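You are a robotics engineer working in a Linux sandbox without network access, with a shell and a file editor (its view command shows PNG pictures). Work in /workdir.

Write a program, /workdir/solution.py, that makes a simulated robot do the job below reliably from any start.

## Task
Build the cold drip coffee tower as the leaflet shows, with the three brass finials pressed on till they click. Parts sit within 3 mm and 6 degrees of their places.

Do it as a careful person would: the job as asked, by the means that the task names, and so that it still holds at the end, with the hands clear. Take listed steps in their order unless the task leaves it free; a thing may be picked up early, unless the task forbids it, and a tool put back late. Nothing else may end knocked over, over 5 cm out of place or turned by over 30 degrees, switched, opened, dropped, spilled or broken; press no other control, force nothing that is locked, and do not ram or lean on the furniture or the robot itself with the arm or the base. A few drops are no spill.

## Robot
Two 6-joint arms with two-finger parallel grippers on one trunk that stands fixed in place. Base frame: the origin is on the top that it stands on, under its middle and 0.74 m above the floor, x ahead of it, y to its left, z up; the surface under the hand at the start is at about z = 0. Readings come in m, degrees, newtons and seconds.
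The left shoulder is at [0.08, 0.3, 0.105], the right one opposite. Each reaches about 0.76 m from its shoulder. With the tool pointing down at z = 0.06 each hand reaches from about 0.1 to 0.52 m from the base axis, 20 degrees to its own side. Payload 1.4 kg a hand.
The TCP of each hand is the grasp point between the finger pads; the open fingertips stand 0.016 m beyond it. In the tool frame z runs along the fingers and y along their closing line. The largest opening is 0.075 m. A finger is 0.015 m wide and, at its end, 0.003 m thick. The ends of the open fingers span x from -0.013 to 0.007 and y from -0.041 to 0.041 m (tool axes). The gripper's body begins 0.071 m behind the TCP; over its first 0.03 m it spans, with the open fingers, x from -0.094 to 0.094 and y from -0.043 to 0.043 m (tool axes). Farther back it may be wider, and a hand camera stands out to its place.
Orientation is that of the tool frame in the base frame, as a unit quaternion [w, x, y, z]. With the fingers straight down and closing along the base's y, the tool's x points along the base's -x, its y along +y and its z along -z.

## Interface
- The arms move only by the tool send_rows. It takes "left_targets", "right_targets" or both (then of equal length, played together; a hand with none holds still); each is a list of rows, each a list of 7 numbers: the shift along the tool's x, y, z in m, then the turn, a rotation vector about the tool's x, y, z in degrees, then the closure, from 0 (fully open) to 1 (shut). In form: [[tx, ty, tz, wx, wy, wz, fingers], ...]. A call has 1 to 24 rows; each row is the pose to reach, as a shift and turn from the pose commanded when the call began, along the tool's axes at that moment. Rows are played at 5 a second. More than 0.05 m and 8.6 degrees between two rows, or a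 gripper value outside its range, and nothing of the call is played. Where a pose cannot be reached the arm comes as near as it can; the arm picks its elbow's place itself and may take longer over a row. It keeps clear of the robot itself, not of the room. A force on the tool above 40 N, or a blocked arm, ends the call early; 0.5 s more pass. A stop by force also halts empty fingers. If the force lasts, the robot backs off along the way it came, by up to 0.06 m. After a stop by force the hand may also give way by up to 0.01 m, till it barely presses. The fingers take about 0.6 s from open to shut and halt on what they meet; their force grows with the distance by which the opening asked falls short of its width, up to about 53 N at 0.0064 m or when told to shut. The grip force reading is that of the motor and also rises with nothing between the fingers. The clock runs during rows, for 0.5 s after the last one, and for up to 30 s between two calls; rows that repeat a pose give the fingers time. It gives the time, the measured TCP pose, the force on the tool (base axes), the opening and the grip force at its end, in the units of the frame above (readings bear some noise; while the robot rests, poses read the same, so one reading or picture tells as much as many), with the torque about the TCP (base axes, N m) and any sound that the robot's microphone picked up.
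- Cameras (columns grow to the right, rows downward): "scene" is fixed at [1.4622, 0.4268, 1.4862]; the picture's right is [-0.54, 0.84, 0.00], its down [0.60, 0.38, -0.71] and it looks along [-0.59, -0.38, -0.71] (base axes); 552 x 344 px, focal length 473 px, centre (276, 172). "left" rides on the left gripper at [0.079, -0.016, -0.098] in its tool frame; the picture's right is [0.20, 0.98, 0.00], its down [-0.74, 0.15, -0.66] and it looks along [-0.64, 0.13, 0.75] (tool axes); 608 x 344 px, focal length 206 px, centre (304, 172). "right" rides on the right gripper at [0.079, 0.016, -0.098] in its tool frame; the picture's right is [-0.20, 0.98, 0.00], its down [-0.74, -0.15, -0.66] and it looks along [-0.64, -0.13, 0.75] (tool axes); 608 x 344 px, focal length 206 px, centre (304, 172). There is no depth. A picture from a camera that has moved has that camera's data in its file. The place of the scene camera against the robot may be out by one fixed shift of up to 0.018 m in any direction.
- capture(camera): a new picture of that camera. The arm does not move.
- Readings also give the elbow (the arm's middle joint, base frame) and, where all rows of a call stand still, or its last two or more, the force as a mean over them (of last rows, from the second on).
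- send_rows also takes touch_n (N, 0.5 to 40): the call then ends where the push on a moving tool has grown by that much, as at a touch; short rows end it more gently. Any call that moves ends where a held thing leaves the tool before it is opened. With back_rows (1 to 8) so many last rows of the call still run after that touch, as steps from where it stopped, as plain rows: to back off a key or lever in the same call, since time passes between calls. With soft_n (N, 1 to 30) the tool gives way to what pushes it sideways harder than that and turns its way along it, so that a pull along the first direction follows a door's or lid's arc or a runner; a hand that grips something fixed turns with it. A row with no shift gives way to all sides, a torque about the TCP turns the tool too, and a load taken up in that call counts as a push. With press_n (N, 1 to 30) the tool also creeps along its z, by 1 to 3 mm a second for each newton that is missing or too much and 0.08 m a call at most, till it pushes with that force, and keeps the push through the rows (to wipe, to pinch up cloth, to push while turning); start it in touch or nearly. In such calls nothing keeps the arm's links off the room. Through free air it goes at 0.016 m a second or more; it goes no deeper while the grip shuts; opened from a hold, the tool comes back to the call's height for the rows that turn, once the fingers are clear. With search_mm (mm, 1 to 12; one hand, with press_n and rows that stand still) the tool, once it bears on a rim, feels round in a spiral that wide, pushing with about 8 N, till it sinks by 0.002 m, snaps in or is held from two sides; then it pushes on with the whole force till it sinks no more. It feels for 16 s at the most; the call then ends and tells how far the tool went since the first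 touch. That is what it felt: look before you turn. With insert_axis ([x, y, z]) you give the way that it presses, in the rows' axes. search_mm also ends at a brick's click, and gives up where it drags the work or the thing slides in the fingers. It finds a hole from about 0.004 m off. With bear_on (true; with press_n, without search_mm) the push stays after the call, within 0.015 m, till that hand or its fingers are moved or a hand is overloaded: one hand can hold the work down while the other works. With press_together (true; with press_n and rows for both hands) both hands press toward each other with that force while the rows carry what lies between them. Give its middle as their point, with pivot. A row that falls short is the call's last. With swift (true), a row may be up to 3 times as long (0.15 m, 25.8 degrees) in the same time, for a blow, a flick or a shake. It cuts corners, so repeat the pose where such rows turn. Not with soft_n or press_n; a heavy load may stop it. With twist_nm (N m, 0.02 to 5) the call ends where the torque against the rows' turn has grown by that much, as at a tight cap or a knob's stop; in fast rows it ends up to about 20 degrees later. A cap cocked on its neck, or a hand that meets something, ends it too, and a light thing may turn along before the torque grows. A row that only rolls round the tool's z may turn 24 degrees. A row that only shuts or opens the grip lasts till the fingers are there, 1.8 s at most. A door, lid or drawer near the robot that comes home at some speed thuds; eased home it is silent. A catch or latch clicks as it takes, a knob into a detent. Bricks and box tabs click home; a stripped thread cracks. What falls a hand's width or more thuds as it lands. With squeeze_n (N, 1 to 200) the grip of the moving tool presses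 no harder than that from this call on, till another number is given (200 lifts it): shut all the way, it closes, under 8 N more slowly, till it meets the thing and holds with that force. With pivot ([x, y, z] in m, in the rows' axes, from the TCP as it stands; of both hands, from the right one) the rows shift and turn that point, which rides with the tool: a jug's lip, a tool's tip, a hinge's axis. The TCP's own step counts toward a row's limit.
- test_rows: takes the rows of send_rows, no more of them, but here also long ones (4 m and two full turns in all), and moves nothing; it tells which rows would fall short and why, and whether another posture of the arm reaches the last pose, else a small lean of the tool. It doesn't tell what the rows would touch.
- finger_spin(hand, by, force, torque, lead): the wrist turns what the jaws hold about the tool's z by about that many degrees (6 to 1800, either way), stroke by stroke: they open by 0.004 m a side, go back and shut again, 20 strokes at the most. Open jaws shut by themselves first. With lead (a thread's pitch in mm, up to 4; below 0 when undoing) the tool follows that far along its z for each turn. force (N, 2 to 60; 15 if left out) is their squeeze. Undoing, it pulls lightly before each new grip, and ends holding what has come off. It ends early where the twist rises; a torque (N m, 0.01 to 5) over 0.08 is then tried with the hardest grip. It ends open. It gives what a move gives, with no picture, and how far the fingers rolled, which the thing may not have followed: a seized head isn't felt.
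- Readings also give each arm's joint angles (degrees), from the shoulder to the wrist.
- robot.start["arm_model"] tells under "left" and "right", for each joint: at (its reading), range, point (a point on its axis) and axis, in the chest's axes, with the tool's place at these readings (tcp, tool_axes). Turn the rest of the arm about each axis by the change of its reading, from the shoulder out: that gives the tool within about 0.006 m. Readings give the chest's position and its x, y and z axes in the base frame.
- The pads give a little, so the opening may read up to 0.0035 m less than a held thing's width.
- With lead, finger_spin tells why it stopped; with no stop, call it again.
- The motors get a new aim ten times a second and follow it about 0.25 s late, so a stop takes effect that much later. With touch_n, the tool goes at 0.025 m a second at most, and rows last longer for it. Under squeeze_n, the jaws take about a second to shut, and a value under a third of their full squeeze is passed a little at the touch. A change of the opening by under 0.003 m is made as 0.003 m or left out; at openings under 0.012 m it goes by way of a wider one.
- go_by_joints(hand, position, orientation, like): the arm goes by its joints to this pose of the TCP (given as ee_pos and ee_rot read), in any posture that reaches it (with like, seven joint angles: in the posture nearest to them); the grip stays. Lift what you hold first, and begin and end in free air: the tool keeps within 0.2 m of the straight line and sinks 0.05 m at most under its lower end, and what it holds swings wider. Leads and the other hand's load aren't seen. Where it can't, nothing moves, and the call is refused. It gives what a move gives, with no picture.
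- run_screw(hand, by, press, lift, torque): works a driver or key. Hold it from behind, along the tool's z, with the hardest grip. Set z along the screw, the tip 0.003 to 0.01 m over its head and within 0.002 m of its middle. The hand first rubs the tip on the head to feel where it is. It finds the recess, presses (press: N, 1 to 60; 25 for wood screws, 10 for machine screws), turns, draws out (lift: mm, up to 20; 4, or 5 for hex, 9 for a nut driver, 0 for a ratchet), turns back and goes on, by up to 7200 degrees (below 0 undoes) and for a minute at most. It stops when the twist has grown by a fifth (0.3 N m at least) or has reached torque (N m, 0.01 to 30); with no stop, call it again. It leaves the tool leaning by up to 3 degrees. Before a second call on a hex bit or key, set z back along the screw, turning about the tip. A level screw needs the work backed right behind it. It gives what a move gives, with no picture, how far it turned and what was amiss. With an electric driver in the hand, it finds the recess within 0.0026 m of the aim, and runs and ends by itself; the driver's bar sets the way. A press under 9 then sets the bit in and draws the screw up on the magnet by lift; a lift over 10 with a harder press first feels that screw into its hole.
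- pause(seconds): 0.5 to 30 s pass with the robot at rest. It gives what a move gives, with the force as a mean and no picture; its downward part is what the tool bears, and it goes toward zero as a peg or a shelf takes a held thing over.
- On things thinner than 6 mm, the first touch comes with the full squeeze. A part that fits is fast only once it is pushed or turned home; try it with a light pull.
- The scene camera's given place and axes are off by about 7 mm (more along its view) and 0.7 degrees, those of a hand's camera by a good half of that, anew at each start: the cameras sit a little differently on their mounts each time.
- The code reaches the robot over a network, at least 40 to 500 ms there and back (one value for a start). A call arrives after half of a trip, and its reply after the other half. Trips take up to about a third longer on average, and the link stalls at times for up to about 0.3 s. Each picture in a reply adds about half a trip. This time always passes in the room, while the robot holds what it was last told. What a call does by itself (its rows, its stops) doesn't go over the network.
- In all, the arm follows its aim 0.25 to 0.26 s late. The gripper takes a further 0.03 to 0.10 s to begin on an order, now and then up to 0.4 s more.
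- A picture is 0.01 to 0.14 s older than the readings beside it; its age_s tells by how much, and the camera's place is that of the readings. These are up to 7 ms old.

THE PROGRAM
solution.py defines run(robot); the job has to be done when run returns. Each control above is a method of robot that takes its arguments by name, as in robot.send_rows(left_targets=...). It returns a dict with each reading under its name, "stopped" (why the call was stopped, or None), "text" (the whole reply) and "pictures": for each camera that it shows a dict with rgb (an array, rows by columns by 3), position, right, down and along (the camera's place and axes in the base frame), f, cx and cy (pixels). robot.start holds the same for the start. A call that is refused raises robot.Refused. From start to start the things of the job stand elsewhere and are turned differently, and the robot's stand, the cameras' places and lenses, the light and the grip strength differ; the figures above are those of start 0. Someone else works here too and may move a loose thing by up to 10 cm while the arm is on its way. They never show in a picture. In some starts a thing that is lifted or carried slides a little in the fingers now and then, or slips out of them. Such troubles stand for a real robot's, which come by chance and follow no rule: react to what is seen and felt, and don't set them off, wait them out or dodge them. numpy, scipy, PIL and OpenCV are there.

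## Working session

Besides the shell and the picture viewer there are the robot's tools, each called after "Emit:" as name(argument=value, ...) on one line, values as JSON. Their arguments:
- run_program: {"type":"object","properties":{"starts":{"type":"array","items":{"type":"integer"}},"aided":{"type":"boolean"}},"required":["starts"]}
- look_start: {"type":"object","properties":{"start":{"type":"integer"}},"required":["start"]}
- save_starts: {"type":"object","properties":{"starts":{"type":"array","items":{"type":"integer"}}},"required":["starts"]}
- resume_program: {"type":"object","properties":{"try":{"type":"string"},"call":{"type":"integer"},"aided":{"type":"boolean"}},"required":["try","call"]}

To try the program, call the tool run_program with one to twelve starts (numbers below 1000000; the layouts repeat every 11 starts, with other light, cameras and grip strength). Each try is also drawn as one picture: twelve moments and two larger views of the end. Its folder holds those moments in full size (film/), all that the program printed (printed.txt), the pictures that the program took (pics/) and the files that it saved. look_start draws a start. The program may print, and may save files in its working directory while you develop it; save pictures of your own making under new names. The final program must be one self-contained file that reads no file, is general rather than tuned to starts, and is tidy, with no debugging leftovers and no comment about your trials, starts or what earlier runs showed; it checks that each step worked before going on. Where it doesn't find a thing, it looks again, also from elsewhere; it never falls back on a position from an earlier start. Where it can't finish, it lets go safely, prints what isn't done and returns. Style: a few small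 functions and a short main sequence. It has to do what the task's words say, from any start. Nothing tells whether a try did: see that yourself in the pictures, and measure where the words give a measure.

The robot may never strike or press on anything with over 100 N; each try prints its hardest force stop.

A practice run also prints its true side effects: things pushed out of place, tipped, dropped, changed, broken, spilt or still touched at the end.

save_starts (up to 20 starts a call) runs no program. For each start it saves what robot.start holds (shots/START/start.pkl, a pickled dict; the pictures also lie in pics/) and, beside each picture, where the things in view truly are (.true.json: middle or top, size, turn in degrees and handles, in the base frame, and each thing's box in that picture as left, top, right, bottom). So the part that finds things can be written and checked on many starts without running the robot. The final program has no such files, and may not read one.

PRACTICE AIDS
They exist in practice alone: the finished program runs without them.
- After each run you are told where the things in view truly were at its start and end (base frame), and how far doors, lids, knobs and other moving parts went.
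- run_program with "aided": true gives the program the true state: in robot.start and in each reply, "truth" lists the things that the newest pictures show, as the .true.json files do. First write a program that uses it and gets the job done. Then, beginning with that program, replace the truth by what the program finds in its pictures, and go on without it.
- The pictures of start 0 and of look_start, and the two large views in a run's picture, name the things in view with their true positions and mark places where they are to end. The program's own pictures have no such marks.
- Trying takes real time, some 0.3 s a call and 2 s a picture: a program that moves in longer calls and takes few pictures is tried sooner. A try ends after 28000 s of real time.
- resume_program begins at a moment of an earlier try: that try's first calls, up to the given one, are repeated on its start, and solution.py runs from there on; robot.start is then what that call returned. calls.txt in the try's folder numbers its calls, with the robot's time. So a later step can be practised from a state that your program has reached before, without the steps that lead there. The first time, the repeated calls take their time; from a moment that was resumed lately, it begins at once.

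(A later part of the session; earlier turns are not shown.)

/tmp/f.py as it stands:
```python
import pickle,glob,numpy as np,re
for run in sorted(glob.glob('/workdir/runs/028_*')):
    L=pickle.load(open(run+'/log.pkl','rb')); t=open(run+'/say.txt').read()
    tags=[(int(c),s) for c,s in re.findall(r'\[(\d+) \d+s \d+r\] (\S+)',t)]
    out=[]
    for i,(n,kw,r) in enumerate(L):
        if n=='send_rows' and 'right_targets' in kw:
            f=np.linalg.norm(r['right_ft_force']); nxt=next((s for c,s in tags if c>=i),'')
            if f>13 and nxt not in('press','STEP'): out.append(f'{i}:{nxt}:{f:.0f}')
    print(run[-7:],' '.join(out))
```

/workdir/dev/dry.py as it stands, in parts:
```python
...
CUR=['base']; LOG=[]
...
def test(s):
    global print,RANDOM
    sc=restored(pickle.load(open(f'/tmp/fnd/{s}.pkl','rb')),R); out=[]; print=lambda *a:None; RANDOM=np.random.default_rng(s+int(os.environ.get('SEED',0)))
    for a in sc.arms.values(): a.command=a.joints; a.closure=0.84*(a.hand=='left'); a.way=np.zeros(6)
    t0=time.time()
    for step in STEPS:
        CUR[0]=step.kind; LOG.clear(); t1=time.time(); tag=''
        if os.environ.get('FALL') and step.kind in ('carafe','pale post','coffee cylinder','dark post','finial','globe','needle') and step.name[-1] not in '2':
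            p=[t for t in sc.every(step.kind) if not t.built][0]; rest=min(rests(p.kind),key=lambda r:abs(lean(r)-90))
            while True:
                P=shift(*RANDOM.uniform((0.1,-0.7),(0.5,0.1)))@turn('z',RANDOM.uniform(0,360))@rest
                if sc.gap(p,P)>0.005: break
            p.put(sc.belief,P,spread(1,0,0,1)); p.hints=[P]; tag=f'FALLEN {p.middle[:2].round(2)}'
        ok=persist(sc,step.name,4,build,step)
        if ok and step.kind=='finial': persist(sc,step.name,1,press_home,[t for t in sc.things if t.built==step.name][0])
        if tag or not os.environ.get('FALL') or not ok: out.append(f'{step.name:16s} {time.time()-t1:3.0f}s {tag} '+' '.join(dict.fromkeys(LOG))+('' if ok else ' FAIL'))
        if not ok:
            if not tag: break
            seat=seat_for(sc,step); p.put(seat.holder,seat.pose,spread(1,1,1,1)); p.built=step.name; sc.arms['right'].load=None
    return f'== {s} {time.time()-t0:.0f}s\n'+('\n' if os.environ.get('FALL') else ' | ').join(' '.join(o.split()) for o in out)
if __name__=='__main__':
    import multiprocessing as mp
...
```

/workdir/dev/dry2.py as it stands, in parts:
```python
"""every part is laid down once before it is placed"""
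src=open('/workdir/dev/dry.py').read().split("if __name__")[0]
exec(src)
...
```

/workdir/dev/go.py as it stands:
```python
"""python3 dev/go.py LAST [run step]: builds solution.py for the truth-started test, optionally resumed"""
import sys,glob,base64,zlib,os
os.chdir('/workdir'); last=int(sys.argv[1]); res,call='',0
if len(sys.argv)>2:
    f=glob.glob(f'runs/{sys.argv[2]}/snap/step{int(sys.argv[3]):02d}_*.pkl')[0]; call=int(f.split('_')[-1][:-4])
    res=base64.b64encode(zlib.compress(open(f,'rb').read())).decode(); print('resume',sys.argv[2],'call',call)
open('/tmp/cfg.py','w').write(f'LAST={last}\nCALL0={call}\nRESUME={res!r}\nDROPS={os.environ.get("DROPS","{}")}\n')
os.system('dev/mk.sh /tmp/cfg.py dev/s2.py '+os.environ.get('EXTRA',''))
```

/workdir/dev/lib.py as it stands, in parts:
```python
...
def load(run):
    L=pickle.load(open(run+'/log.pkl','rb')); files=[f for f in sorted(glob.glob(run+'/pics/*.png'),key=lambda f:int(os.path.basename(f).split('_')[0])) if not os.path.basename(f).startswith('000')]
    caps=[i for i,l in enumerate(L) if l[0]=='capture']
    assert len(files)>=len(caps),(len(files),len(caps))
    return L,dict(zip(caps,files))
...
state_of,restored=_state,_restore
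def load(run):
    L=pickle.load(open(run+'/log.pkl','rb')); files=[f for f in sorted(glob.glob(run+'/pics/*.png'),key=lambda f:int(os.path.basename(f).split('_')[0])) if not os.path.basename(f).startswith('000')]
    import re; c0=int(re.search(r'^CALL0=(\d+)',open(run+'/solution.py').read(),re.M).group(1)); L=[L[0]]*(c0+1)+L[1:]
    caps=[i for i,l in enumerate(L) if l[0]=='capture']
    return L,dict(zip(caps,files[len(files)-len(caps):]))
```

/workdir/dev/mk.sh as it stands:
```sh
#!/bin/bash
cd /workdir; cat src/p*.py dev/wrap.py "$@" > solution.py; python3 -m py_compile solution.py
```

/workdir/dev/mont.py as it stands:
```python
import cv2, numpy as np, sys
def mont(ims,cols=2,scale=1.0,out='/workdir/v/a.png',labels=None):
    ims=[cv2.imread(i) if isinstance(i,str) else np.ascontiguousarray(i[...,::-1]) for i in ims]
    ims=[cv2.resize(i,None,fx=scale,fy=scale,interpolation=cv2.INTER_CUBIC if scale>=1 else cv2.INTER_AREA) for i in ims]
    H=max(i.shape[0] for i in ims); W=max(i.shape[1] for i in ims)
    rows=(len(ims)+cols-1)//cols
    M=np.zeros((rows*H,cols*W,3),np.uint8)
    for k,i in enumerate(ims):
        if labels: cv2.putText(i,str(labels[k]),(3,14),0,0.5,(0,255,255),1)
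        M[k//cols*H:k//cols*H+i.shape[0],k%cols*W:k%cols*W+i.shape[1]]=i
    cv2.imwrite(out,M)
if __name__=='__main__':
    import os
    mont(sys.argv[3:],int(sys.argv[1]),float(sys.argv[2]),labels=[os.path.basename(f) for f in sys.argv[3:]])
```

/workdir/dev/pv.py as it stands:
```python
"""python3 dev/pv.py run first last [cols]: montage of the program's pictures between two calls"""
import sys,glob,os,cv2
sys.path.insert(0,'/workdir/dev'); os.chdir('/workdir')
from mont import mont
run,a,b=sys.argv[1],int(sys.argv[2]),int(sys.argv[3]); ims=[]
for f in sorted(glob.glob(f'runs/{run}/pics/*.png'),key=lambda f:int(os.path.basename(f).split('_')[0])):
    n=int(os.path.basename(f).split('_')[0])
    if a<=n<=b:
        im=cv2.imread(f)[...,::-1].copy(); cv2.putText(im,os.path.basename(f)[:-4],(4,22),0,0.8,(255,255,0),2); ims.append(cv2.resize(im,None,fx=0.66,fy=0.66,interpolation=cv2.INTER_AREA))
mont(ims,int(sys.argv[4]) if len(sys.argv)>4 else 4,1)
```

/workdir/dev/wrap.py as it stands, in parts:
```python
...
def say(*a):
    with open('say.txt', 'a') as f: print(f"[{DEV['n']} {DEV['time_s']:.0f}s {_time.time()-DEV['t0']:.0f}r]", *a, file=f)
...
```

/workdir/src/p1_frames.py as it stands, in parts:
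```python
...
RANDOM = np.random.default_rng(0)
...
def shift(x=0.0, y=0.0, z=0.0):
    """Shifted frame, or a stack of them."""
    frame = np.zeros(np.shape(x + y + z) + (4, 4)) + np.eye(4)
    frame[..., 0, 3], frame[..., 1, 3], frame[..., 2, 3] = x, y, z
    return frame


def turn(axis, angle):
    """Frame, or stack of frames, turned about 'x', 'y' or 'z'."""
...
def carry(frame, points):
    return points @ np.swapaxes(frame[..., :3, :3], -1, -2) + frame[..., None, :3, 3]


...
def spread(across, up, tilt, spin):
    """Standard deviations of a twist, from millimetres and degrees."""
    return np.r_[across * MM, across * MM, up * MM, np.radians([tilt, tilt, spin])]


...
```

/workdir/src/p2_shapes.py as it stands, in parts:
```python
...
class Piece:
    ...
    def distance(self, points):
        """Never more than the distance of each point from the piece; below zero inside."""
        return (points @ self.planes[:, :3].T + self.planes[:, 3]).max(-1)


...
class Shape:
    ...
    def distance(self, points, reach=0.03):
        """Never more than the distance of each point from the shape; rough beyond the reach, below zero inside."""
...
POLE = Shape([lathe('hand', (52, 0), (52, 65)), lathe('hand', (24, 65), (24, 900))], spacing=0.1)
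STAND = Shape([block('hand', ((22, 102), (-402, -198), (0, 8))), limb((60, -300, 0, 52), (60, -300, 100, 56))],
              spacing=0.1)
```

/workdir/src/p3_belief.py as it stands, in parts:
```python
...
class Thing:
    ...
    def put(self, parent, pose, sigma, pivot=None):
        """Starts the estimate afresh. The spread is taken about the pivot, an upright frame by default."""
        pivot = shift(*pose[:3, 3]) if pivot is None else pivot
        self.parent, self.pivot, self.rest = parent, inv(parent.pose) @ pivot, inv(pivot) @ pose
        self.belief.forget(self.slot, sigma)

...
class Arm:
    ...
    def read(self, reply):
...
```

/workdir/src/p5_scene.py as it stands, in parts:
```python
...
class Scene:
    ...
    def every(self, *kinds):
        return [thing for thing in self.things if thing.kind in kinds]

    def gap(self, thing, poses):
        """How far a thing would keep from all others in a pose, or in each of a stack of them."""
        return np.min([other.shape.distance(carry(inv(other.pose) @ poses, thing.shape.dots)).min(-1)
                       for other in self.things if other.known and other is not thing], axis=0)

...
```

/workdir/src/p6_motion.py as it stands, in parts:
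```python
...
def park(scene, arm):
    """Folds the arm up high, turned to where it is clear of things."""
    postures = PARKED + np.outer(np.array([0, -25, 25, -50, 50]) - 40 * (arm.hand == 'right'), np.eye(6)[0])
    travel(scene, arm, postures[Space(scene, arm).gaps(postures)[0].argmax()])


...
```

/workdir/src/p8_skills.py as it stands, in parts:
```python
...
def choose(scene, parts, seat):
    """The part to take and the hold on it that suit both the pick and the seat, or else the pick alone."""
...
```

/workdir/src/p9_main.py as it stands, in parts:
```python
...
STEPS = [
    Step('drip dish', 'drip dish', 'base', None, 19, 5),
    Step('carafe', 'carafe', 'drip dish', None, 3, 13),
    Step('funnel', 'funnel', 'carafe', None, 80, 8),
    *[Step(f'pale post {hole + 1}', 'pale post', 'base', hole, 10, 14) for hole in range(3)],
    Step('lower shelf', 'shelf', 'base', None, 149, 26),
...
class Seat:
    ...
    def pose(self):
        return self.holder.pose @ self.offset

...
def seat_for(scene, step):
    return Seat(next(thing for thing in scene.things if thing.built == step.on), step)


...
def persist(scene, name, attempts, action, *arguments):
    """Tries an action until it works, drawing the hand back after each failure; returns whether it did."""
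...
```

View /workdir/v/a.png

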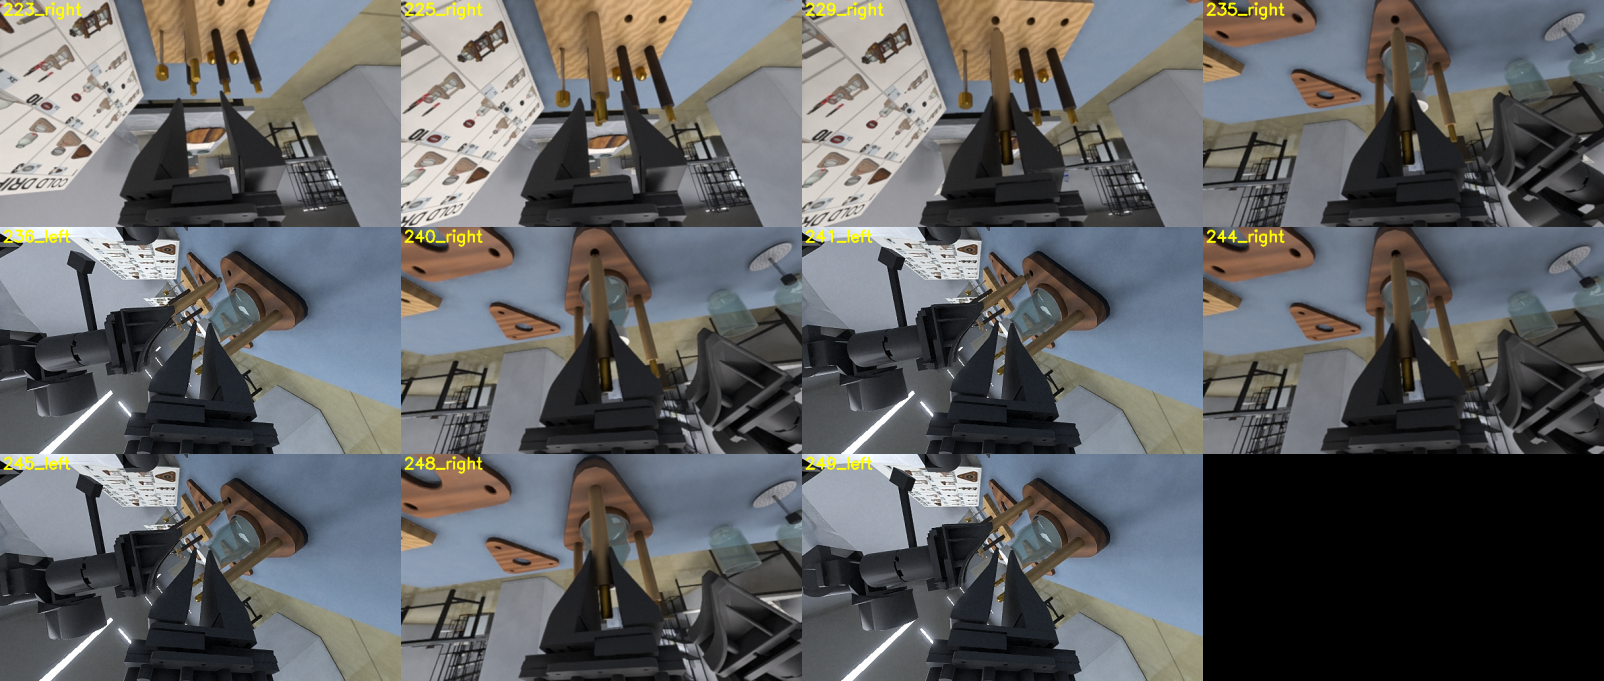

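```bash
cd /workdir; python3 dev/pv.py 030_start50 252 282 3; python3 - <<'EOF'
import pickle,glob,re,numpy as np
# shelf picks in logged runs: forces over the calls from the second look to the lift
rows=[]
for run in sorted(glob.glob('/workdir/runs/02[89]*')+glob.glob('/workdir/runs/031*')):
    try: L=pickle.load(open(run+'/log.pkl','rb'))
    except: continue
    kind=None; last=None
    for l in open(run+'/say.txt'):
        m=re.match(r'\[(\d+) \d+s \d+r\] (\w+) (.*)',l)
        if not m: continue
        c,t,rest=int(m.group(1)),m.group(2),m.group(3)
        if t=='choose': kind=rest.split(' [')[0]
        if t=='pick': last=c
        if t=='closed' and kind=='shelf':
            rows.append((run[-11:],c,' '.join('%.0f'%L[i][2]['right_ft_force'][2] for i in range(last+1,c+1)),rest[:60]))
for r in rows: print(*r)
EOF
```

```text
028_start27 241 2 1 0.035 [-0.6  0.6  0.4  3.1 -0.  -4.6]
028_start27 477 2 1 0 0.0356 [-0.9 -1.5  0.4  1.9 -4.1 -5.8]
028_start31 255 4 4 6 5 0.036 [ 0.3  1.7  1.3  7.  -0.1 -6.5]
028_start31 480 0 1 0.0356 [ 1.7 -0.   0.4  2.4 -2.8  5.4]
028_start34 254 5 4 6 5 0.0355 [-2.   2.4  1.1 16.7  5.6  4.3]
028_start34 476 0 0 0.0353 [-0.3  1.6  0.9  4.7 -1.8  6.1]
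028_start35 228 4 2 0.0352 [-0.3  0.3  0.7  4.6 -0.7  1.4]
028_start35 450 0 1 0.0356 [-0.2  0.5  0.6  3.1 -1.7  2.5]
028_start36 256 2 1 0.0352 [ 1.4 -0.3 -0.3 -1.9 -0.3  0.4]
028_start36 490 -0 1 0.0355 [ 0.5 -1.1 -0.   1.6  0.4  2.8]
028_start39 231 4 1 0.0351 [-0.6  0.1  0.3  1.1  1.3  1.6]
028_start39 462 1 1 0.0354 [ 1.   0.3 -0.1  0.8  0.3  0.1]
028_start41 243 4 3 7 -0 1 0.036 [-0.4  1.2  1.3  9.8  6.1 -1.2]
028_start41 466 0 2 0.0354 [ 1.2  1.   0.9  9.8 -3.4  4.8]
029_start42 283 2 6 3 0.0359 [-1.2  0.9  1.3  0.5  2.7  1.1]
029_start42 546 1 1 0.0359 [ 1.   0.3  0.7  1.9 -4.6  3.1]
029_start42 574 2 2 2 0.0361 [-0.3  0.1 -0.1  1.5  3.7 -5. ]
029_start42 617 2 1 0.0359 [-0.2  1.   0.6  5.  -0.2 -1. ]
029_start44 228 0 2 0.0354 [-0.7 -0.2  0.7 -5.9 -3.7  6.2]
029_start45 265 5 2 0.0352 [-0.2  0.9  0.5  5.   1.8 -1.4]
029_start46 272 4 2 0.0352 [ 0.3 -0.2  1.   2.6  1.4 -0.9]
031_start47 277 3 4 0.0352 [-1.8  0.1  0.4  1.5  1.6  3.8]
031_start47 523 0 0 -0 -0 0.0356 [ 0.   0.6 -0.4  2.7  2.9 -4.3]
031_start50 212 2 2 4 0 -1 0.036 [-0.6  1.2  1.3 10.8  3.9  0.8]
031_start50 435 1 0 1 0.0354 [ 0.3  0.4  1.2  2.  -0.7 -1.4]
031_start52 246 6 7 5 0.0357 [ 0.4  0.4  1.1  6.1 -3.3  1.8]
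031_start52 574 0 2 0.0355 [-0.4  0.1  0.   5.6  4.1 -3.4]
031_start52 599 1 0 0.0355 [-1.   2.1 -0.3  3.4  0.2  8.6]
```

View /workdir/v/a.png

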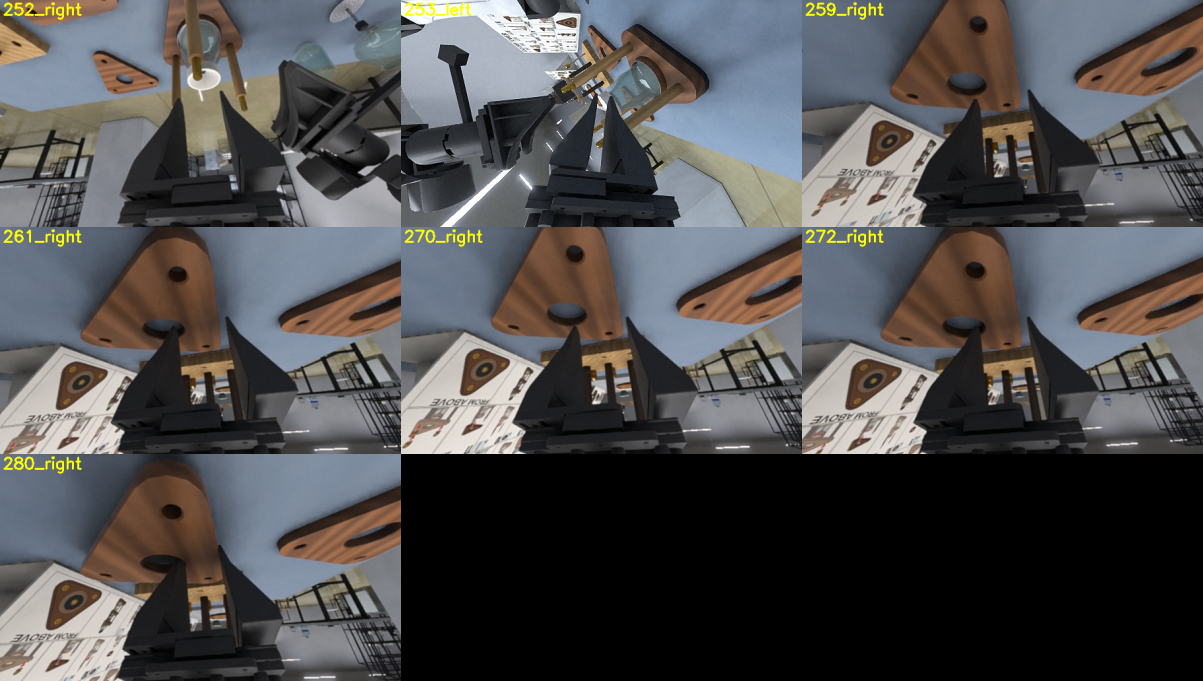

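```bash
cd /workdir; export OMP_NUM_THREADS=1 OPENBLAS_NUM_THREADS=1; ls /tmp/fnd; cat > dev/moved.py <<'EOF'
"""python3 dev/moved.py N layouts...: is there a hold after the next part has been moved by up to 10 cm?"""
exec(open('/workdir/dev/dry.py').read().split("if __name__")[0])
N=int(sys.argv[1]); ONLY=os.environ.get('ONLY')
def test(s):
    global print,RANDOM
    sc=restored(pickle.load(open(f'/tmp/fnd/{s}.pkl','rb')),R); out=[]; print=lambda *a:None; RANDOM=np.random.default_rng(s); rng=np.random.default_rng(s); n=0
    for a in sc.arms.values(): a.command=a.joints; a.closure=0.84*(a.hand=='left'); a.way=np.zeros(6)
    t0=time.time()
    for step in STEPS:
        CUR[0]=step.kind
        if step is not STEPS[0] and step.name[-1] not in '12' and (not ONLY or step.kind in ONLY.split(',')):
            park(sc,sc.arms['left']); st=pickle.dumps(state_of(sc))
            for k in range(N):
                c=restored(pickle.loads(st),R); parts=[t for t in c.every(step.kind) if not t.built]; p=parts[0].root
                for _ in range(200):
                    a=rng.uniform(0,7); d=rng.uniform(0.05,0.1); P=shift(d*np.cos(a),d*np.sin(a))@p.pose@turn('z',rng.uniform(-25,25))
                    old=p.parent; p.parent=None; p.hints=[P]; g=c.gap(p,P); p.parent=old
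                    if g>0.008 and STAND.distance(carry(P,p.shape.dots)).min()>0.005 and POLE.distance(carry(P,p.shape.dots)).min()>0.005 and P[0,3]<0.53 and P[1,3]>-0.76: break
                else: continue
                p.put(c.belief,P,spread(1,0,0,1)); LOG.clear(); n+=1
                try:
                    choose(c,parts,seat_for(c,step)); t,e=LOG[0].split(); e=[float(x) for x in e.split('/')]
                    if min(e)<0.15: out.append(f'{step.name} {P[:2,3].round(3)} g{g*1000:.0f} {LOG[0]}')
                except Trouble as e: out.append(f'{step.name} {P[:2,3].round(3)} g{g*1000:.0f} NOHOLD')
        if not persist(sc,step.name,4,build,step): out.append('FAIL '+step.name); break
    return f'== {s} {time.time()-t0:.0f}s n={n}\n'+'\n'.join(out)
if __name__=='__main__':
    import multiprocessing as mp
    with mp.Pool(2) as p:
        for r in p.imap(test,[int(a) for a in sys.argv[2:]]): print(r,flush=True)
EOF
time timeout 570 python3 dev/moved.py 6 0 1 2 3
```

```text
0.pkl
1.pkl
10.pkl
2.pkl
3.pkl
4.pkl
5.pkl
6.pkl
7.pkl
8.pkl
9.pkl
== 0 66s n=78
upper shelf [ 0.49  -0.342] g31 t15 1.12/-9.04
finial 3 [ 0.254 -0.75 ] g82 NOHOLD
finial 3 [ 0.328 -0.684] g149 t15 0.54/-3.62
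finial 3 [ 0.335 -0.599] g142 t52 0.09/0.96
== 1 48s n=78
needle [ 0.215 -0.73 ] g99 t80 1.19/0.14
needle [ 0.24  -0.707] g129 t80 1.19/0.14
needle [ 0.2  -0.62] g94 t80 1.19/0.14
needle [ 0.123 -0.717] g16 t80 1.20/0.14
needle [ 0.195 -0.592] g97 t80 1.15/0.14
needle [ 0.263 -0.673] g167 t80 1.20/0.14
== 2 43s n=78
lid [0.143 0.201] g425 NOHOLD
== 3 42s n=78
finial 3 [ 0.383 -0.654] g183 t15 1.12/-4.36
finial 3 [ 0.353 -0.667] g186 t48 0.06/1.01
finial 3 [ 0.349 -0.668] g186 t48 0.07/1.01
lid [0.075 0.077] g318 NOHOLD
real	1m48.574s
user	3m13.875s
sys	0m4.490s
```

```bash
cd /workdir; export OMP_NUM_THREADS=1 OPENBLAS_NUM_THREADS=1; python3 dev/final.py /tmp/f.py; python3 dev/go.py 20; (python3 dev/moved.py 8 4 5 6 7 8 9 10 > /tmp/moved.txt 2>&1 &)
```

```text
unused top set()
unused attrs set() set()
1920 lines; over 130: [] over 120: 0
```

Emit:
run_program(starts=[53,54,55,56,57,58,59,60])

```text
start 53: the program ran to its end; ended at 1397 s after 802 calls; force stops 0; side effects: none; picture: runs/035_start53/film.png
truly, at the start (base frame, m): tower base middle [0.232, -0.283, 0.012], turned 93.0 degrees; drip dish middle [0.286, -0.115, 0.008], turned 79.0 degrees; small carafe middle [0.176, -0.121, 0.044], turned 112.0 degrees; white funnel middle [-0.048, -0.234, 0.012], turned 69.0 degrees; pale post middle [0.249, -0.635, 0.091], turned 100.0 degrees; dark post middle [0.257, -0.684, 0.091], turned 100.0 degrees; pale post middle [0.2, -0.643, 0.091], turned 100.0 degrees; dark post middle [0.208, -0.693, 0.091], turned 100.0 degrees; pale post middle [0.15, -0.652, 0.091], turned 100.0 degrees; dark post middle [0.159, -0.701, 0.091], turned 100.0 degrees; tower shelf middle [0.284, -0.476, 0.006], turned 93.0 degrees; tower shelf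 middle [0.074, -0.477, 0.006], turned 86.0 degrees; coffee cylinder middle [0.313, 0.005, 0.048], turned 85.0 degrees; steel filter middle [0.198, 0.001, 0.031], turned 101.0 degrees; red spreader middle [0.106, -0.008, 0.01], turned 100.0 degrees; water globe middle [0.316, 0.106, 0.049], turned 82.0 degrees
truly, at the end (base frame, m): tower base middle [0.269, -0.274, 0.012], turned 71.0 degrees; drip dish middle [0.286, -0.279, 0.027], turned 46.0 degrees; small carafe middle [0.284, -0.28, 0.066], turned 76.0 degrees; pale post middle [0.298, -0.346, 0.093], turned 100.0 degrees; dark post middle [0.298, -0.346, 0.23], turned -105.0 degrees; pale post middle [0.336, -0.235, 0.093], turned 116.0 degrees; dark post middle [0.336, -0.235, 0.23], turned -108.0 degrees; pale post middle [0.221, -0.258, 0.093], turned 177.0 degrees; dark post middle [0.221, -0.258, 0.23], turned -109.0 degrees; tower shelf middle [0.269, -0.275, 0.282], turned 71.0 degrees; tower shelf middle [0.288, -0.297, 0.155], turned -169.0 degrees; coffee cylinder middle [0.285, -0.28, 0.189], turned 52.0 degrees; steel filter middle [0.285, -0.279, 0.196], turned 53.0 degrees; water globe middle [0.286, -0.281, 0.321], turned 35.0 degrees; globe lid middle [0.285, -0.281, 0.372], turned -92.0 degrees; drip needle middle [0.285, -0.281, 0.338], turned 176.0 degrees
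carafe: the carafe is not where it was
The tower is built.
cpu 177 real 1183

start 54: the program ran to its end; ended at 1224 s after 758 calls; force stops 0; side effects: none; picture: runs/035_start54/film.png
truly, at the start (base frame, m): tower base middle [0.307, -0.285, 0.012], turned 95.0 degrees; drip dish middle [0.412, -0.109, 0.008], turned 98.0 degrees; small carafe middle [0.292, -0.085, 0.044], turned 90.0 degrees; pale post middle [0.28, -0.614, 0.091], turned 104.0 degrees; dark post middle [0.291, -0.663, 0.091], turned 104.0 degrees; pale post middle [0.231, -0.626, 0.091], turned 104.0 degrees; dark post middle [0.243, -0.674, 0.091], turned 104.0 degrees; pale post middle [0.182, -0.638, 0.091], turned 104.0 degrees; dark post middle [0.194, -0.686, 0.091], turned 104.0 degrees; tower shelf middle [0.404, -0.485, 0.006], turned 91.0 degrees; tower shelf middle [0.13, -0.473, 0.006], turned 89.0 degrees; coffee cylinder middle [0.388, -0.008, 0.048], turned 86.0 degrees; steel filter middle [0.295, 0.02, 0.031], turned 100.0 degrees; red spreader middle [0.173, 0.016, 0.01], turned 86.0 degrees; water globe middle [0.351, 0.139, 0.049], turned 90.0 degrees; globe lid middle [0.214, 0.128, 0.009], turned 87.0 degrees
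truly, at the end (base frame, m): tower base middle [0.307, -0.285, 0.012], turned 95.0 degrees; drip dish middle [0.323, -0.285, 0.027], turned 58.0 degrees; small carafe middle [0.324, -0.283, 0.066], turned 50.0 degrees; pale post middle [0.363, -0.34, 0.093], turned 95.0 degrees; dark post middle [0.363, -0.34, 0.23], turned -85.0 degrees; pale post middle [0.353, -0.223, 0.093], turned 139.0 degrees; dark post middle [0.353, -0.223, 0.23], turned -85.0 degrees; dark post middle [0.257, -0.29, 0.23], turned -115.0 degrees; tower shelf middle [0.308, -0.286, 0.282], turned 95.0 degrees; tower shelf middle [0.334, -0.298, 0.155], turned -145.0 degrees; coffee cylinder middle [0.325, -0.284, 0.189], turned 47.0 degrees; steel filter middle [0.326, -0.283, 0.196], turned 44.0 degrees; water globe middle [0.325, -0.285, 0.321], turned 34.0 degrees; globe lid middle [0.324, -0.285, 0.372], turned 14.0 degrees; drip needle middle [0.324, -0.285, 0.338], turned -177.0 degrees; brass finial middle [0.363, -0.34, 0.302], turned -146.0 degrees
The tower is built.
cpu 159 real 1081

start 55: the program ran to its end; ended at 1379 s after 782 calls; force stops 0; side effects: none; picture: runs/035_start55/film.png
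truly, at the start (base frame, m): tower base middle [0.26, -0.222, 0.012], turned 88.0 degrees; drip dish middle [0.482, -0.194, 0.008], turned 124.0 degrees; small carafe middle [0.336, -0.058, 0.044], turned 60.0 degrees; white funnel middle [0.221, -0.066, 0.012], turned 111.0 degrees; pale post middle [0.345, -0.621, 0.091], turned 77.0 degrees; dark post middle [0.334, -0.67, 0.091], turned 77.0 degrees; pale post middle [0.297, -0.61, 0.091], turned 77.0 degrees; dark post middle [0.285, -0.659, 0.091], turned 77.0 degrees; pale post middle [0.248, -0.599, 0.091], turned 77.0 degrees; dark post middle [0.237, -0.647, 0.091], turned 77.0 degrees; tower shelf middle [0.448, -0.403, 0.006], turned 79.0 degrees; tower shelf middle [0.228, -0.442, 0.006], turned 87.0 degrees; coffee cylinder middle [0.463, -0.049, 0.048], turned 75.0 degrees; steel filter middle [0.334, 0.062, 0.031], turned 105.0 degrees; red spreader middle [0.189, 0.04, 0.01], turned 107.0 degrees; water globe middle [0.433, 0.149, 0.049], turned 73.0 degrees
truly, at the end (base frame, m): tower base middle [0.262, -0.223, 0.012], turned 70.0 degrees; drip dish middle [0.278, -0.23, 0.027], turned 122.0 degrees; small carafe middle [0.278, -0.229, 0.066], turned 27.0 degrees; pale post middle [0.29, -0.296, 0.093], turned 101.0 degrees; dark post middle [0.214, -0.206, 0.23], turned -169.0 degrees; dark post middle [0.329, -0.186, 0.23], turned 131.0 degrees; pale post middle [0.329, -0.185, 0.093], turned 101.0 degrees; dark post middle [0.29, -0.296, 0.23], turned 100.0 degrees; tower shelf middle [0.262, -0.224, 0.282], turned 70.0 degrees; tower shelf middle [0.28, -0.246, 0.155], turned -170.0 degrees; coffee cylinder middle [0.277, -0.229, 0.189], turned 83.0 degrees; steel filter middle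 [0.277, -0.228, 0.196], turned 68.0 degrees; water globe middle [0.278, -0.229, 0.321], turned 95.0 degrees; globe lid middle [0.277, -0.23, 0.372], turned 70.0 degrees; drip needle middle [0.277, -0.23, 0.338], turned -171.0 degrees; brass finial middle [0.29, -0.296, 0.302], turned -155.0 degrees
The tower is built.
cpu 176 real 1187

start 56: the program ran to its end; ended at 1432 s after 911 calls; force stops 0; side effects: none; picture: runs/035_start56/film.png
truly, at the start (base frame, m): tower base middle [0.219, -0.272, 0.012], turned 81.0 degrees; drip dish middle [0.428, -0.171, 0.008], turned 99.0 degrees; small carafe middle [0.303, -0.104, 0.044], turned 74.0 degrees; white funnel middle [0.204, -0.096, 0.012], turned 115.0 degrees; pale post middle [0.241, -0.617, 0.091], turned 99.0 degrees; dark post middle [0.249, -0.667, 0.091], turned 99.0 degrees; pale post middle [0.191, -0.625, 0.091], turned 99.0 degrees; dark post middle [0.199, -0.675, 0.091], turned 99.0 degrees; pale post middle [0.142, -0.633, 0.091], turned 99.0 degrees; dark post middle [0.15, -0.683, 0.091], turned 99.0 degrees; tower shelf middle [0.403, -0.516, 0.006], turned 101.0 degrees; tower shelf middle [0.165, -0.475, 0.006], turned 93.0 degrees; coffee cylinder middle [0.436, 0.003, 0.048], turned 103.0 degrees; red spreader middle [0.189, 0.018, 0.01], turned 89.0 degrees; water globe middle [0.397, 0.11, 0.049], turned 104.0 degrees; globe lid middle [0.193, 0.134, 0.009], turned 58.0 degrees
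truly, at the end (base frame, m): tower base middle [0.258, -0.253, 0.012], turned 58.0 degrees; drip dish middle [0.272, -0.261, 0.027], turned 82.0 degrees; small carafe middle [0.271, -0.261, 0.066], turned 42.0 degrees; white funnel middle [0.271, -0.262, 0.114], turned 68.0 degrees; pale post middle [0.27, -0.33, 0.093], turned 103.0 degrees; dark post middle [0.27, -0.33, 0.23], turned -93.0 degrees; pale post middle [0.332, -0.23, 0.093], turned 98.0 degrees; dark post middle [0.332, -0.23, 0.23], turned -123.0 degrees; dark post middle [0.214, -0.226, 0.23], turned -92.0 degrees; tower shelf middle [0.272, -0.279, 0.282], turned 178.0 degrees; tower shelf middle [0.258, -0.253, 0.155], turned 58.0 degrees; coffee cylinder middle [0.272, -0.262, 0.189], turned 71.0 degrees; steel filter middle [0.272, -0.263, 0.196], turned 44.0 degrees; red spreader middle [0.272, -0.262, 0.239], turned 23.0 degrees; water globe middle [0.272, -0.263, 0.321], turned 57.0 degrees; globe lid middle [0.271, -0.262, 0.372], turned 0.0 degrees
finial 3: the finial is not where it was
needle: stopped in row 9 (right hand): the arm was blocked; the commanded pose is now the measured one
The tower is built.
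cpu 211 real 1323

start 57: the program ran to its end; ended at 1384 s after 769 calls; force stops 0; side effects: none; picture: runs/035_start57/film.png
truly, at the start (base frame, m): tower base middle [0.298, -0.283, 0.012], turned 87.0 degrees; drip dish middle [0.414, -0.106, 0.008], turned 89.0 degrees; small carafe middle [0.306, -0.13, 0.044], turned 101.0 degrees; white funnel middle [0.128, -0.193, 0.012], turned 62.0 degrees; pale post middle [0.226, -0.615, 0.091], turned 105.0 degrees; dark post middle [0.239, -0.663, 0.091], turned 105.0 degrees; pale post middle [0.177, -0.628, 0.091], turned 105.0 degrees; dark post middle [0.19, -0.676, 0.091], turned 105.0 degrees; pale post middle [0.129, -0.641, 0.091], turned 105.0 degrees; dark post middle [0.142, -0.689, 0.091], turned 105.0 degrees; tower shelf middle [0.386, -0.496, 0.006], turned 87.0 degrees; tower shelf middle [0.208, -0.475, 0.006], turned 90.0 degrees; coffee cylinder middle [0.445, -0.005, 0.048], turned 103.0 degrees; red spreader middle [0.201, 0.007, 0.01], turned 98.0 degrees; water globe middle [0.405, 0.136, 0.049], turned 75.0 degrees; drip needle middle [0.096, -0.703, 0.065], turned 105.0 degrees
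truly, at the end (base frame, m): tower base middle [0.298, -0.283, 0.012], turned 87.0 degrees; drip dish middle [0.316, -0.285, 0.027], turned 53.0 degrees; small carafe middle [0.316, -0.284, 0.066], turned 69.0 degrees; pale post middle [0.346, -0.345, 0.093], turned 87.0 degrees; dark post middle [0.345, -0.345, 0.23], turned -93.0 degrees; pale post middle [0.353, -0.228, 0.093], turned 131.0 degrees; dark post middle [0.353, -0.228, 0.23], turned -93.0 degrees; pale post middle [0.247, -0.281, 0.093], turned 177.0 degrees; dark post middle [0.247, -0.281, 0.23], turned -107.0 degrees; tower shelf middle [0.299, -0.284, 0.282], turned 87.0 degrees; tower shelf middle [0.299, -0.284, 0.155], turned 87.0 degrees; coffee cylinder middle [0.316, -0.285, 0.189], turned 72.0 degrees; steel filter middle [0.317, -0.285, 0.196], turned 20.0 degrees; red spreader middle [0.316, -0.285, 0.239], turned 33.0 degrees; water globe middle [0.315, -0.286, 0.321], turned 27.0 degrees; globe lid middle [0.314, -0.286, 0.372], turned 57.0 degrees
The tower is built.
cpu 167 real 1170

start 58: the program ran to its end; ended at 1244 s after 820 calls; force stops 0; side effects: none; picture: runs/035_start58/film.png
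truly, at the start (base frame, m): tower base middle [0.24, -0.267, 0.012], turned 101.0 degrees; drip dish middle [0.398, -0.137, 0.008], turned 84.0 degrees; white funnel middle [0.183, -0.113, 0.012], turned 79.0 degrees; pale post middle [0.359, -0.615, 0.091], turned 86.0 degrees; dark post middle [0.356, -0.664, 0.091], turned 86.0 degrees; pale post middle [0.31, -0.611, 0.091], turned 86.0 degrees; dark post middle [0.306, -0.661, 0.091], turned 86.0 degrees; pale post middle [0.26, -0.607, 0.091], turned 86.0 degrees; dark post middle [0.256, -0.657, 0.091], turned 86.0 degrees; tower shelf middle [0.411, -0.471, 0.006], turned 96.0 degrees; tower shelf middle [0.217, -0.481, 0.006], turned 90.0 degrees; coffee cylinder middle [0.391, 0.05, 0.048], turned 94.0 degrees; steel filter middle [0.298, 0.016, 0.031], turned 107.0 degrees; water globe middle [0.4, 0.15, 0.049], turned 82.0 degrees; drip needle middle [0.208, -0.655, 0.065], turned 86.0 degrees; brass finial middle [0.352, -0.714, 0.036], turned 86.0 degrees
truly, at the end (base frame, m): tower base middle [0.276, -0.286, 0.012], turned 121.0 degrees; drip dish middle [0.291, -0.278, 0.027], turned 70.0 degrees; small carafe middle [0.291, -0.278, 0.066], turned 55.0 degrees; pale post middle [0.349, -0.311, 0.093], turned 121.0 degrees; dark post middle [0.232, -0.311, 0.23], turned 136.0 degrees; pale post middle [0.29, -0.21, 0.093], turned 106.0 degrees; dark post middle [0.29, -0.21, 0.23], turned 107.0 degrees; pale post middle [0.232, -0.312, 0.093], turned 166.0 degrees; dark post middle [0.349, -0.31, 0.23], turned 106.0 degrees; tower shelf middle [0.276, -0.286, 0.282], turned 121.0 degrees; tower shelf middle [0.276, -0.286, 0.155], turned 120.0 degrees; coffee cylinder middle [0.289,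 -0.277, 0.189], turned 52.0 degrees; steel filter middle [0.29, -0.277, 0.196], turned 62.0 degrees; red spreader middle [0.289, -0.276, 0.239], turned -48.0 degrees; water globe middle [0.29, -0.278, 0.321], turned 34.0 degrees; globe lid middle [0.29, -0.278, 0.372], turned -21.0 degrees
lid: the part has slipped out of the fingers
The tower is built.
cpu 167 real 1131

start 59: the program ran to its end; ended at 1176 s after 753 calls; force stops 0; side effects: none; picture: runs/035_start59/film.png
truly, at the start (base frame, m): tower base middle [0.253, -0.288, 0.012], turned 87.0 degrees; drip dish middle [0.451, -0.189, 0.008], turned 92.0 degrees; small carafe middle [0.277, -0.106, 0.044], turned 70.0 degrees; white funnel middle [0.159, -0.109, 0.012], turned 74.0 degrees; pale post middle [0.243, -0.641, 0.091], turned 96.0 degrees; dark post middle [0.248, -0.691, 0.091], turned 96.0 degrees; pale post middle [0.193, -0.646, 0.091], turned 96.0 degrees; dark post middle [0.198, -0.696, 0.091], turned 96.0 degrees; pale post middle [0.144, -0.651, 0.091], turned 96.0 degrees; dark post middle [0.148, -0.701, 0.091], turned 96.0 degrees; tower shelf middle [0.397, -0.514, 0.006], turned 84.0 degrees; tower shelf middle [0.19, -0.507, 0.006], turned 91.0 degrees; coffee cylinder middle [0.443, -0.058, 0.048], turned 75.0 degrees; steel filter middle [0.297, 0.019, 0.031], turned 65.0 degrees; red spreader middle [0.191, 0.018, 0.01], turned 71.0 degrees; water globe middle [0.408, 0.143, 0.049], turned 69.0 degrees
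truly, at the end (base frame, m): tower base middle [0.279, -0.27, 0.012], turned 67.0 degrees; drip dish middle [0.294, -0.276, 0.027], turned 68.0 degrees; small carafe middle [0.293, -0.277, 0.066], turned 36.0 degrees; pale post middle [0.303, -0.344, 0.093], turned 113.0 degrees; dark post middle [0.302, -0.344, 0.23], turned -113.0 degrees; pale post middle [0.231, -0.25, 0.093], turned 156.0 degrees; dark post middle [0.348, -0.236, 0.23], turned -112.0 degrees; pale post middle [0.348, -0.235, 0.093], turned 111.0 degrees; dark post middle [0.232, -0.25, 0.23], turned -112.0 degrees; tower shelf middle [0.279, -0.271, 0.282], turned 67.0 degrees; tower shelf middle [0.296, -0.293, 0.155], turned -173.0 degrees; coffee cylinder middle [0.294, -0.277, 0.189], turned 56.0 degrees; steel filter middle [0.294, -0.277, 0.196], turned 14.0 degrees; red spreader middle [0.293, -0.277, 0.239], turned 3.0 degrees; water globe middle [0.293, -0.277, 0.321], turned 15.0 degrees; globe lid middle [0.293, -0.277, 0.372], turned 4.0 degrees
The tower is built.
cpu 160 real 1061

start 60: the program ran to its end; ended at 1253 s after 816 calls; force stops 0; side effects: none; picture: runs/035_start60/film.png
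truly, at the start (base frame, m): tower base middle [0.231, -0.28, 0.012], turned 100.0 degrees; drip dish middle [0.335, -0.112, 0.008], turned 84.0 degrees; small carafe middle [0.196, -0.09, 0.044], turned 98.0 degrees; pale post middle [0.164, -0.597, 0.091], turned 92.0 degrees; dark post middle [0.166, -0.647, 0.091], turned 92.0 degrees; pale post middle [0.114, -0.599, 0.091], turned 92.0 degrees; dark post middle [0.116, -0.649, 0.091], turned 92.0 degrees; pale post middle [0.064, -0.6, 0.091], turned 92.0 degrees; dark post middle [0.066, -0.65, 0.091], turned 92.0 degrees; tower shelf middle [0.299, -0.496, 0.006], turned 87.0 degrees; tower shelf middle [0.108, -0.475, 0.006], turned 90.0 degrees; coffee cylinder middle [0.314, -0.013, 0.048], turned 93.0 degrees; steel filter middle [0.21, 0.017, 0.031], turned 78.0 degrees; red spreader middle [0.1, -0.004, 0.01], turned 118.0 degrees; water globe middle [0.325, 0.098, 0.049], turned 62.0 degrees; globe lid middle [0.105, 0.079, 0.009], turned 90.0 degrees
truly, at the end (base frame, m): tower base middle [0.276, -0.277, 0.012], turned 100.0 degrees; drip dish middle [0.293, -0.275, 0.027], turned 49.0 degrees; small carafe middle [0.293, -0.275, 0.066], turned 43.0 degrees; pale post middle [0.336, -0.327, 0.093], turned 145.0 degrees; dark post middle [0.336, -0.327, 0.23], turned -80.0 degrees; dark post middle [0.316, -0.211, 0.23], turned -81.0 degrees; pale post middle [0.226, -0.286, 0.093], turned 161.0 degrees; dark post middle [0.226, -0.286, 0.23], turned -111.0 degrees; tower shelf middle [0.276, -0.278, 0.282], turned 100.0 degrees; tower shelf middle [0.304, -0.287, 0.155], turned -140.0 degrees; coffee cylinder middle [0.294, -0.274, 0.189], turned 59.0 degrees; steel filter middle [0.294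, -0.273, 0.196], turned 27.0 degrees; red spreader middle [0.293, -0.274, 0.239], turned -38.0 degrees; water globe middle [0.293, -0.275, 0.321], turned 13.0 degrees; globe lid middle [0.292, -0.276, 0.372], turned -65.0 degrees; drip needle middle [0.292, -0.275, 0.338], turned -170.0 degrees
The tower is built.
cpu 169 real 1101
```

```bash
cd /workdir; cat /tmp/moved.txt; grep -n "STEP needle" -A22 runs/035_start56/say.txt | cut -c1-210; python3 -c "
import cv2; print(cv2.imread('runs/035_start56/film.png').shape)"; ls runs/035_start56/film runs/035_start56/pics | tail -20
```

```text
== 4 84s n=104
funnel [ 0.083 -0.045] g60 NOHOLD
finial 3 [ 0.228 -0.746] g109 t48 0.07/1.02
== 5 111s n=104
funnel [ 0.005 -0.11 ] g77 NOHOLD
funnel [ 0.001 -0.089] g67 NOHOLD
funnel [ 0.025 -0.107] g62 NOHOLD
spreader [ 0.044 -0.075] g99 NOHOLD
lid [0.033 0.087] g357 NOHOLD
lid [0.062 0.128] g370 NOHOLD
== 6 188s n=104
spreader [0.083 0.034] g131 NOHOLD
finial 3 [ 0.269 -0.6  ] g112 t48 0.07/1.01
finial 3 [ 0.246 -0.578] g83 t48 0.06/1.01
== 7 198s n=104
funnel [ 0.102 -0.009] g113 NOHOLD
upper shelf [ 0.507 -0.273] g35 t35 0.10/0.71
upper shelf [ 0.509 -0.314] g41 t15 1.11/-9.67
upper shelf [ 0.486 -0.254] g31 t1 1.04/-14.96
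globe [0.518 0.083] g236 NOHOLD
lid [0.15  0.224] g369 NOHOLD
== 8 157s n=104
spreader [ 0.011 -0.091] g155 NOHOLD
finial 3 [ 0.222 -0.619] g62 t48 0.06/1.02
finial 3 [ 0.227 -0.706] g78 t48 0.06/1.02
finial 3 [ 0.328 -0.74 ] g185 t15 0.65/-3.81
finial 3 [ 0.208 -0.708] g55 t48 0.06/1.02
finial 3 [ 0.334 -0.703] g187 t15 1.11/-3.81
finial 3 [ 0.344 -0.637] g201 t48 0.06/1.02
lid [0.073 0.079] g279 NOHOLD
== 9 128s n=96
funnel [-0.03  -0.284] g100 NOHOLD
spreader [ 0.038 -0.079] g100 t45 0.05/1.20
lid [0.093 0.135] g370 NOHOLD
FAIL lid
== 10 74s n=104
funnel [ 0.06  -0.087] g91 NOHOLD
271:[731 1137s 1026r] STEP needle
272-[733 1146s 1029r] choose needle [85.      1.1859  0.3431] [ 0.1075 -0.6911  0.0038] 2
273-[737 1155s 1033r] pick [ nan 0.45] [  1.2  -1.7  36.3   1.9 -11.6   1. ]
274-[739 1157s 1034r] pick [ nan 0.77] [ 1.2  2.2 13.6  3.5  1.4 -0.6]
275-[741 1159s 1035r] closed 0.0187 [-0.1 -1.  -0.6 -7.   3.2  1.5]
276-[744 1164s 1038r] STOPPED stopped in row 9 (right hand): the arm was blocked; the commanded pose is now the measured one
277-[744 1164s 1038r] TROUBLE needle stopped in row 9 (right hand): the arm was blocked; the commanded pose is now the measured one 
278-[752 1184s 1059r] hover [ nan 0.62 0.38 0.81] [  4.5   6.3 116.8] 6.8 sd [3.  3.3 1.8] lag [-1.4  0.1 -1.3 -1.2 -1.4 -0.3]
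279-[757 1189s 1067r] near [ nan 0.48 0.77 0.5 ] [  2.2  -5.1 105. ] 1.4 sd [1.9 2.5 1.2] lag [-2.4 -0.9  0.  -0.1 -2.7 -0.1]
280-[761 1198s 1076r] slide? [0.51 0.59 0.61 0.61 0.09 0.55 0.05 0.2 ] 3.6
281-[761 1198s 1076r] near2 [ nan 0.62 0.78 0.76] [ -0.4 -10.6 109.7] 4.8 sd [0.5 1.2 0.7] lag [-2.6 -0.6  0.1 -0.8 -2.7 -0.4]
282-[766 1203s 1081r] near [ nan 0.54 0.68 0.78] [ -8.    4.2 110.8] 1.7 sd [0.8 1.5 0.7] lag [-2.3 -0.2 -1.7  0.2 -2.5 -0.3]
283-[770 1212s 1088r] slide? [0.49 0.51 0.51 0.51 0.14 0.46 0.26 0.15] -3.4
284-[770 1212s 1089r] near2 [ nan 0.66 0.79 0.61] [ -3.4  11.2 111.8] 5.1 sd [1.  1.2 0.5] lag [-2.3 -0.2 -1.4 -0.2 -2.4 -0.4]
285-[775 1217s 1093r] near [ nan 0.52 0.82 0.57] [  4.1  -6.6 106.5] 6.7 sd [1.4 1.7 0.9] lag [-3.3 -0.7 -0.3 -2.9 -3.5 -2.5]
286-[779 1227s 1101r] slide? [0.52 0.55 0.53 0.58 0.13 0.56 0.17 0.06] 2.6
287-[779 1227s 1101r] near2 [ nan 0.55 0.74 0.79] [  3.7  -7.4 110.9] 6.7 sd [0.6 1.2 0.6] lag [-3.1 -0.2 -0.6 -1.9 -3.2 -1.4]
288-[782 1231s 1107r] down [ nan 0.57 0.41 0.18] [-15.2   9.6 108.5] 7.3 sd [1.9 2.7 1.5] lag [-1.8  1.3 -1.4  6.9 -2.8  0.5]
289-[791 1246s 1122r] near [ nan 0.54 0.97 0.87] [-13.1   5.9 108.5] 1.5 sd [1.1 1.2 0.7] lag [-2.2 -0.3 -1.2 -0.  -2.  -0.2]
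290-[795 1256s 1129r] near2 [ nan 0.58 0.89 0.62] [ -8.1  -0.3 109.2] 0.9 sd [0.5 0.7 0.5] lag [-2.3 -0.3 -0.9 -0.5 -2.1 -0.7]
291-[800 1260s 1133r] slide? [0.38 0.37 0.38 0.4  0.07 0.15 0.   0.15] 0.8
292-[800 1260s 1133r] near [ nan 0.62 0.84 0.38] [  5.9  -6.4 105.8] 0.7 sd [1.2 1.7 1.2] lag [-3.  -1.2 -0.1 -1.9 -3.  -2.2]
293-[804 1270s 1140r] near2 [ nan 0.6  0.84 0.83] [ 12.8  -8.  105.3] 0.4 sd [0.9 1.1 0.6] lag [-2.9 -0.1 -0.9 -1.5 -3.  -1.5]
(1000, 1280, 3)
950_left.json
950_left.png
952_right.json
952_right.png
953_left.json
953_left.png
955_right.json
955_right.png
956_left.json
956_left.png
958_right.json
958_right.png
959_left.json
959_left.png
962_right.json
962_right.png
963_left.json
963_left.png
967_scene.json
967_scene.png
```

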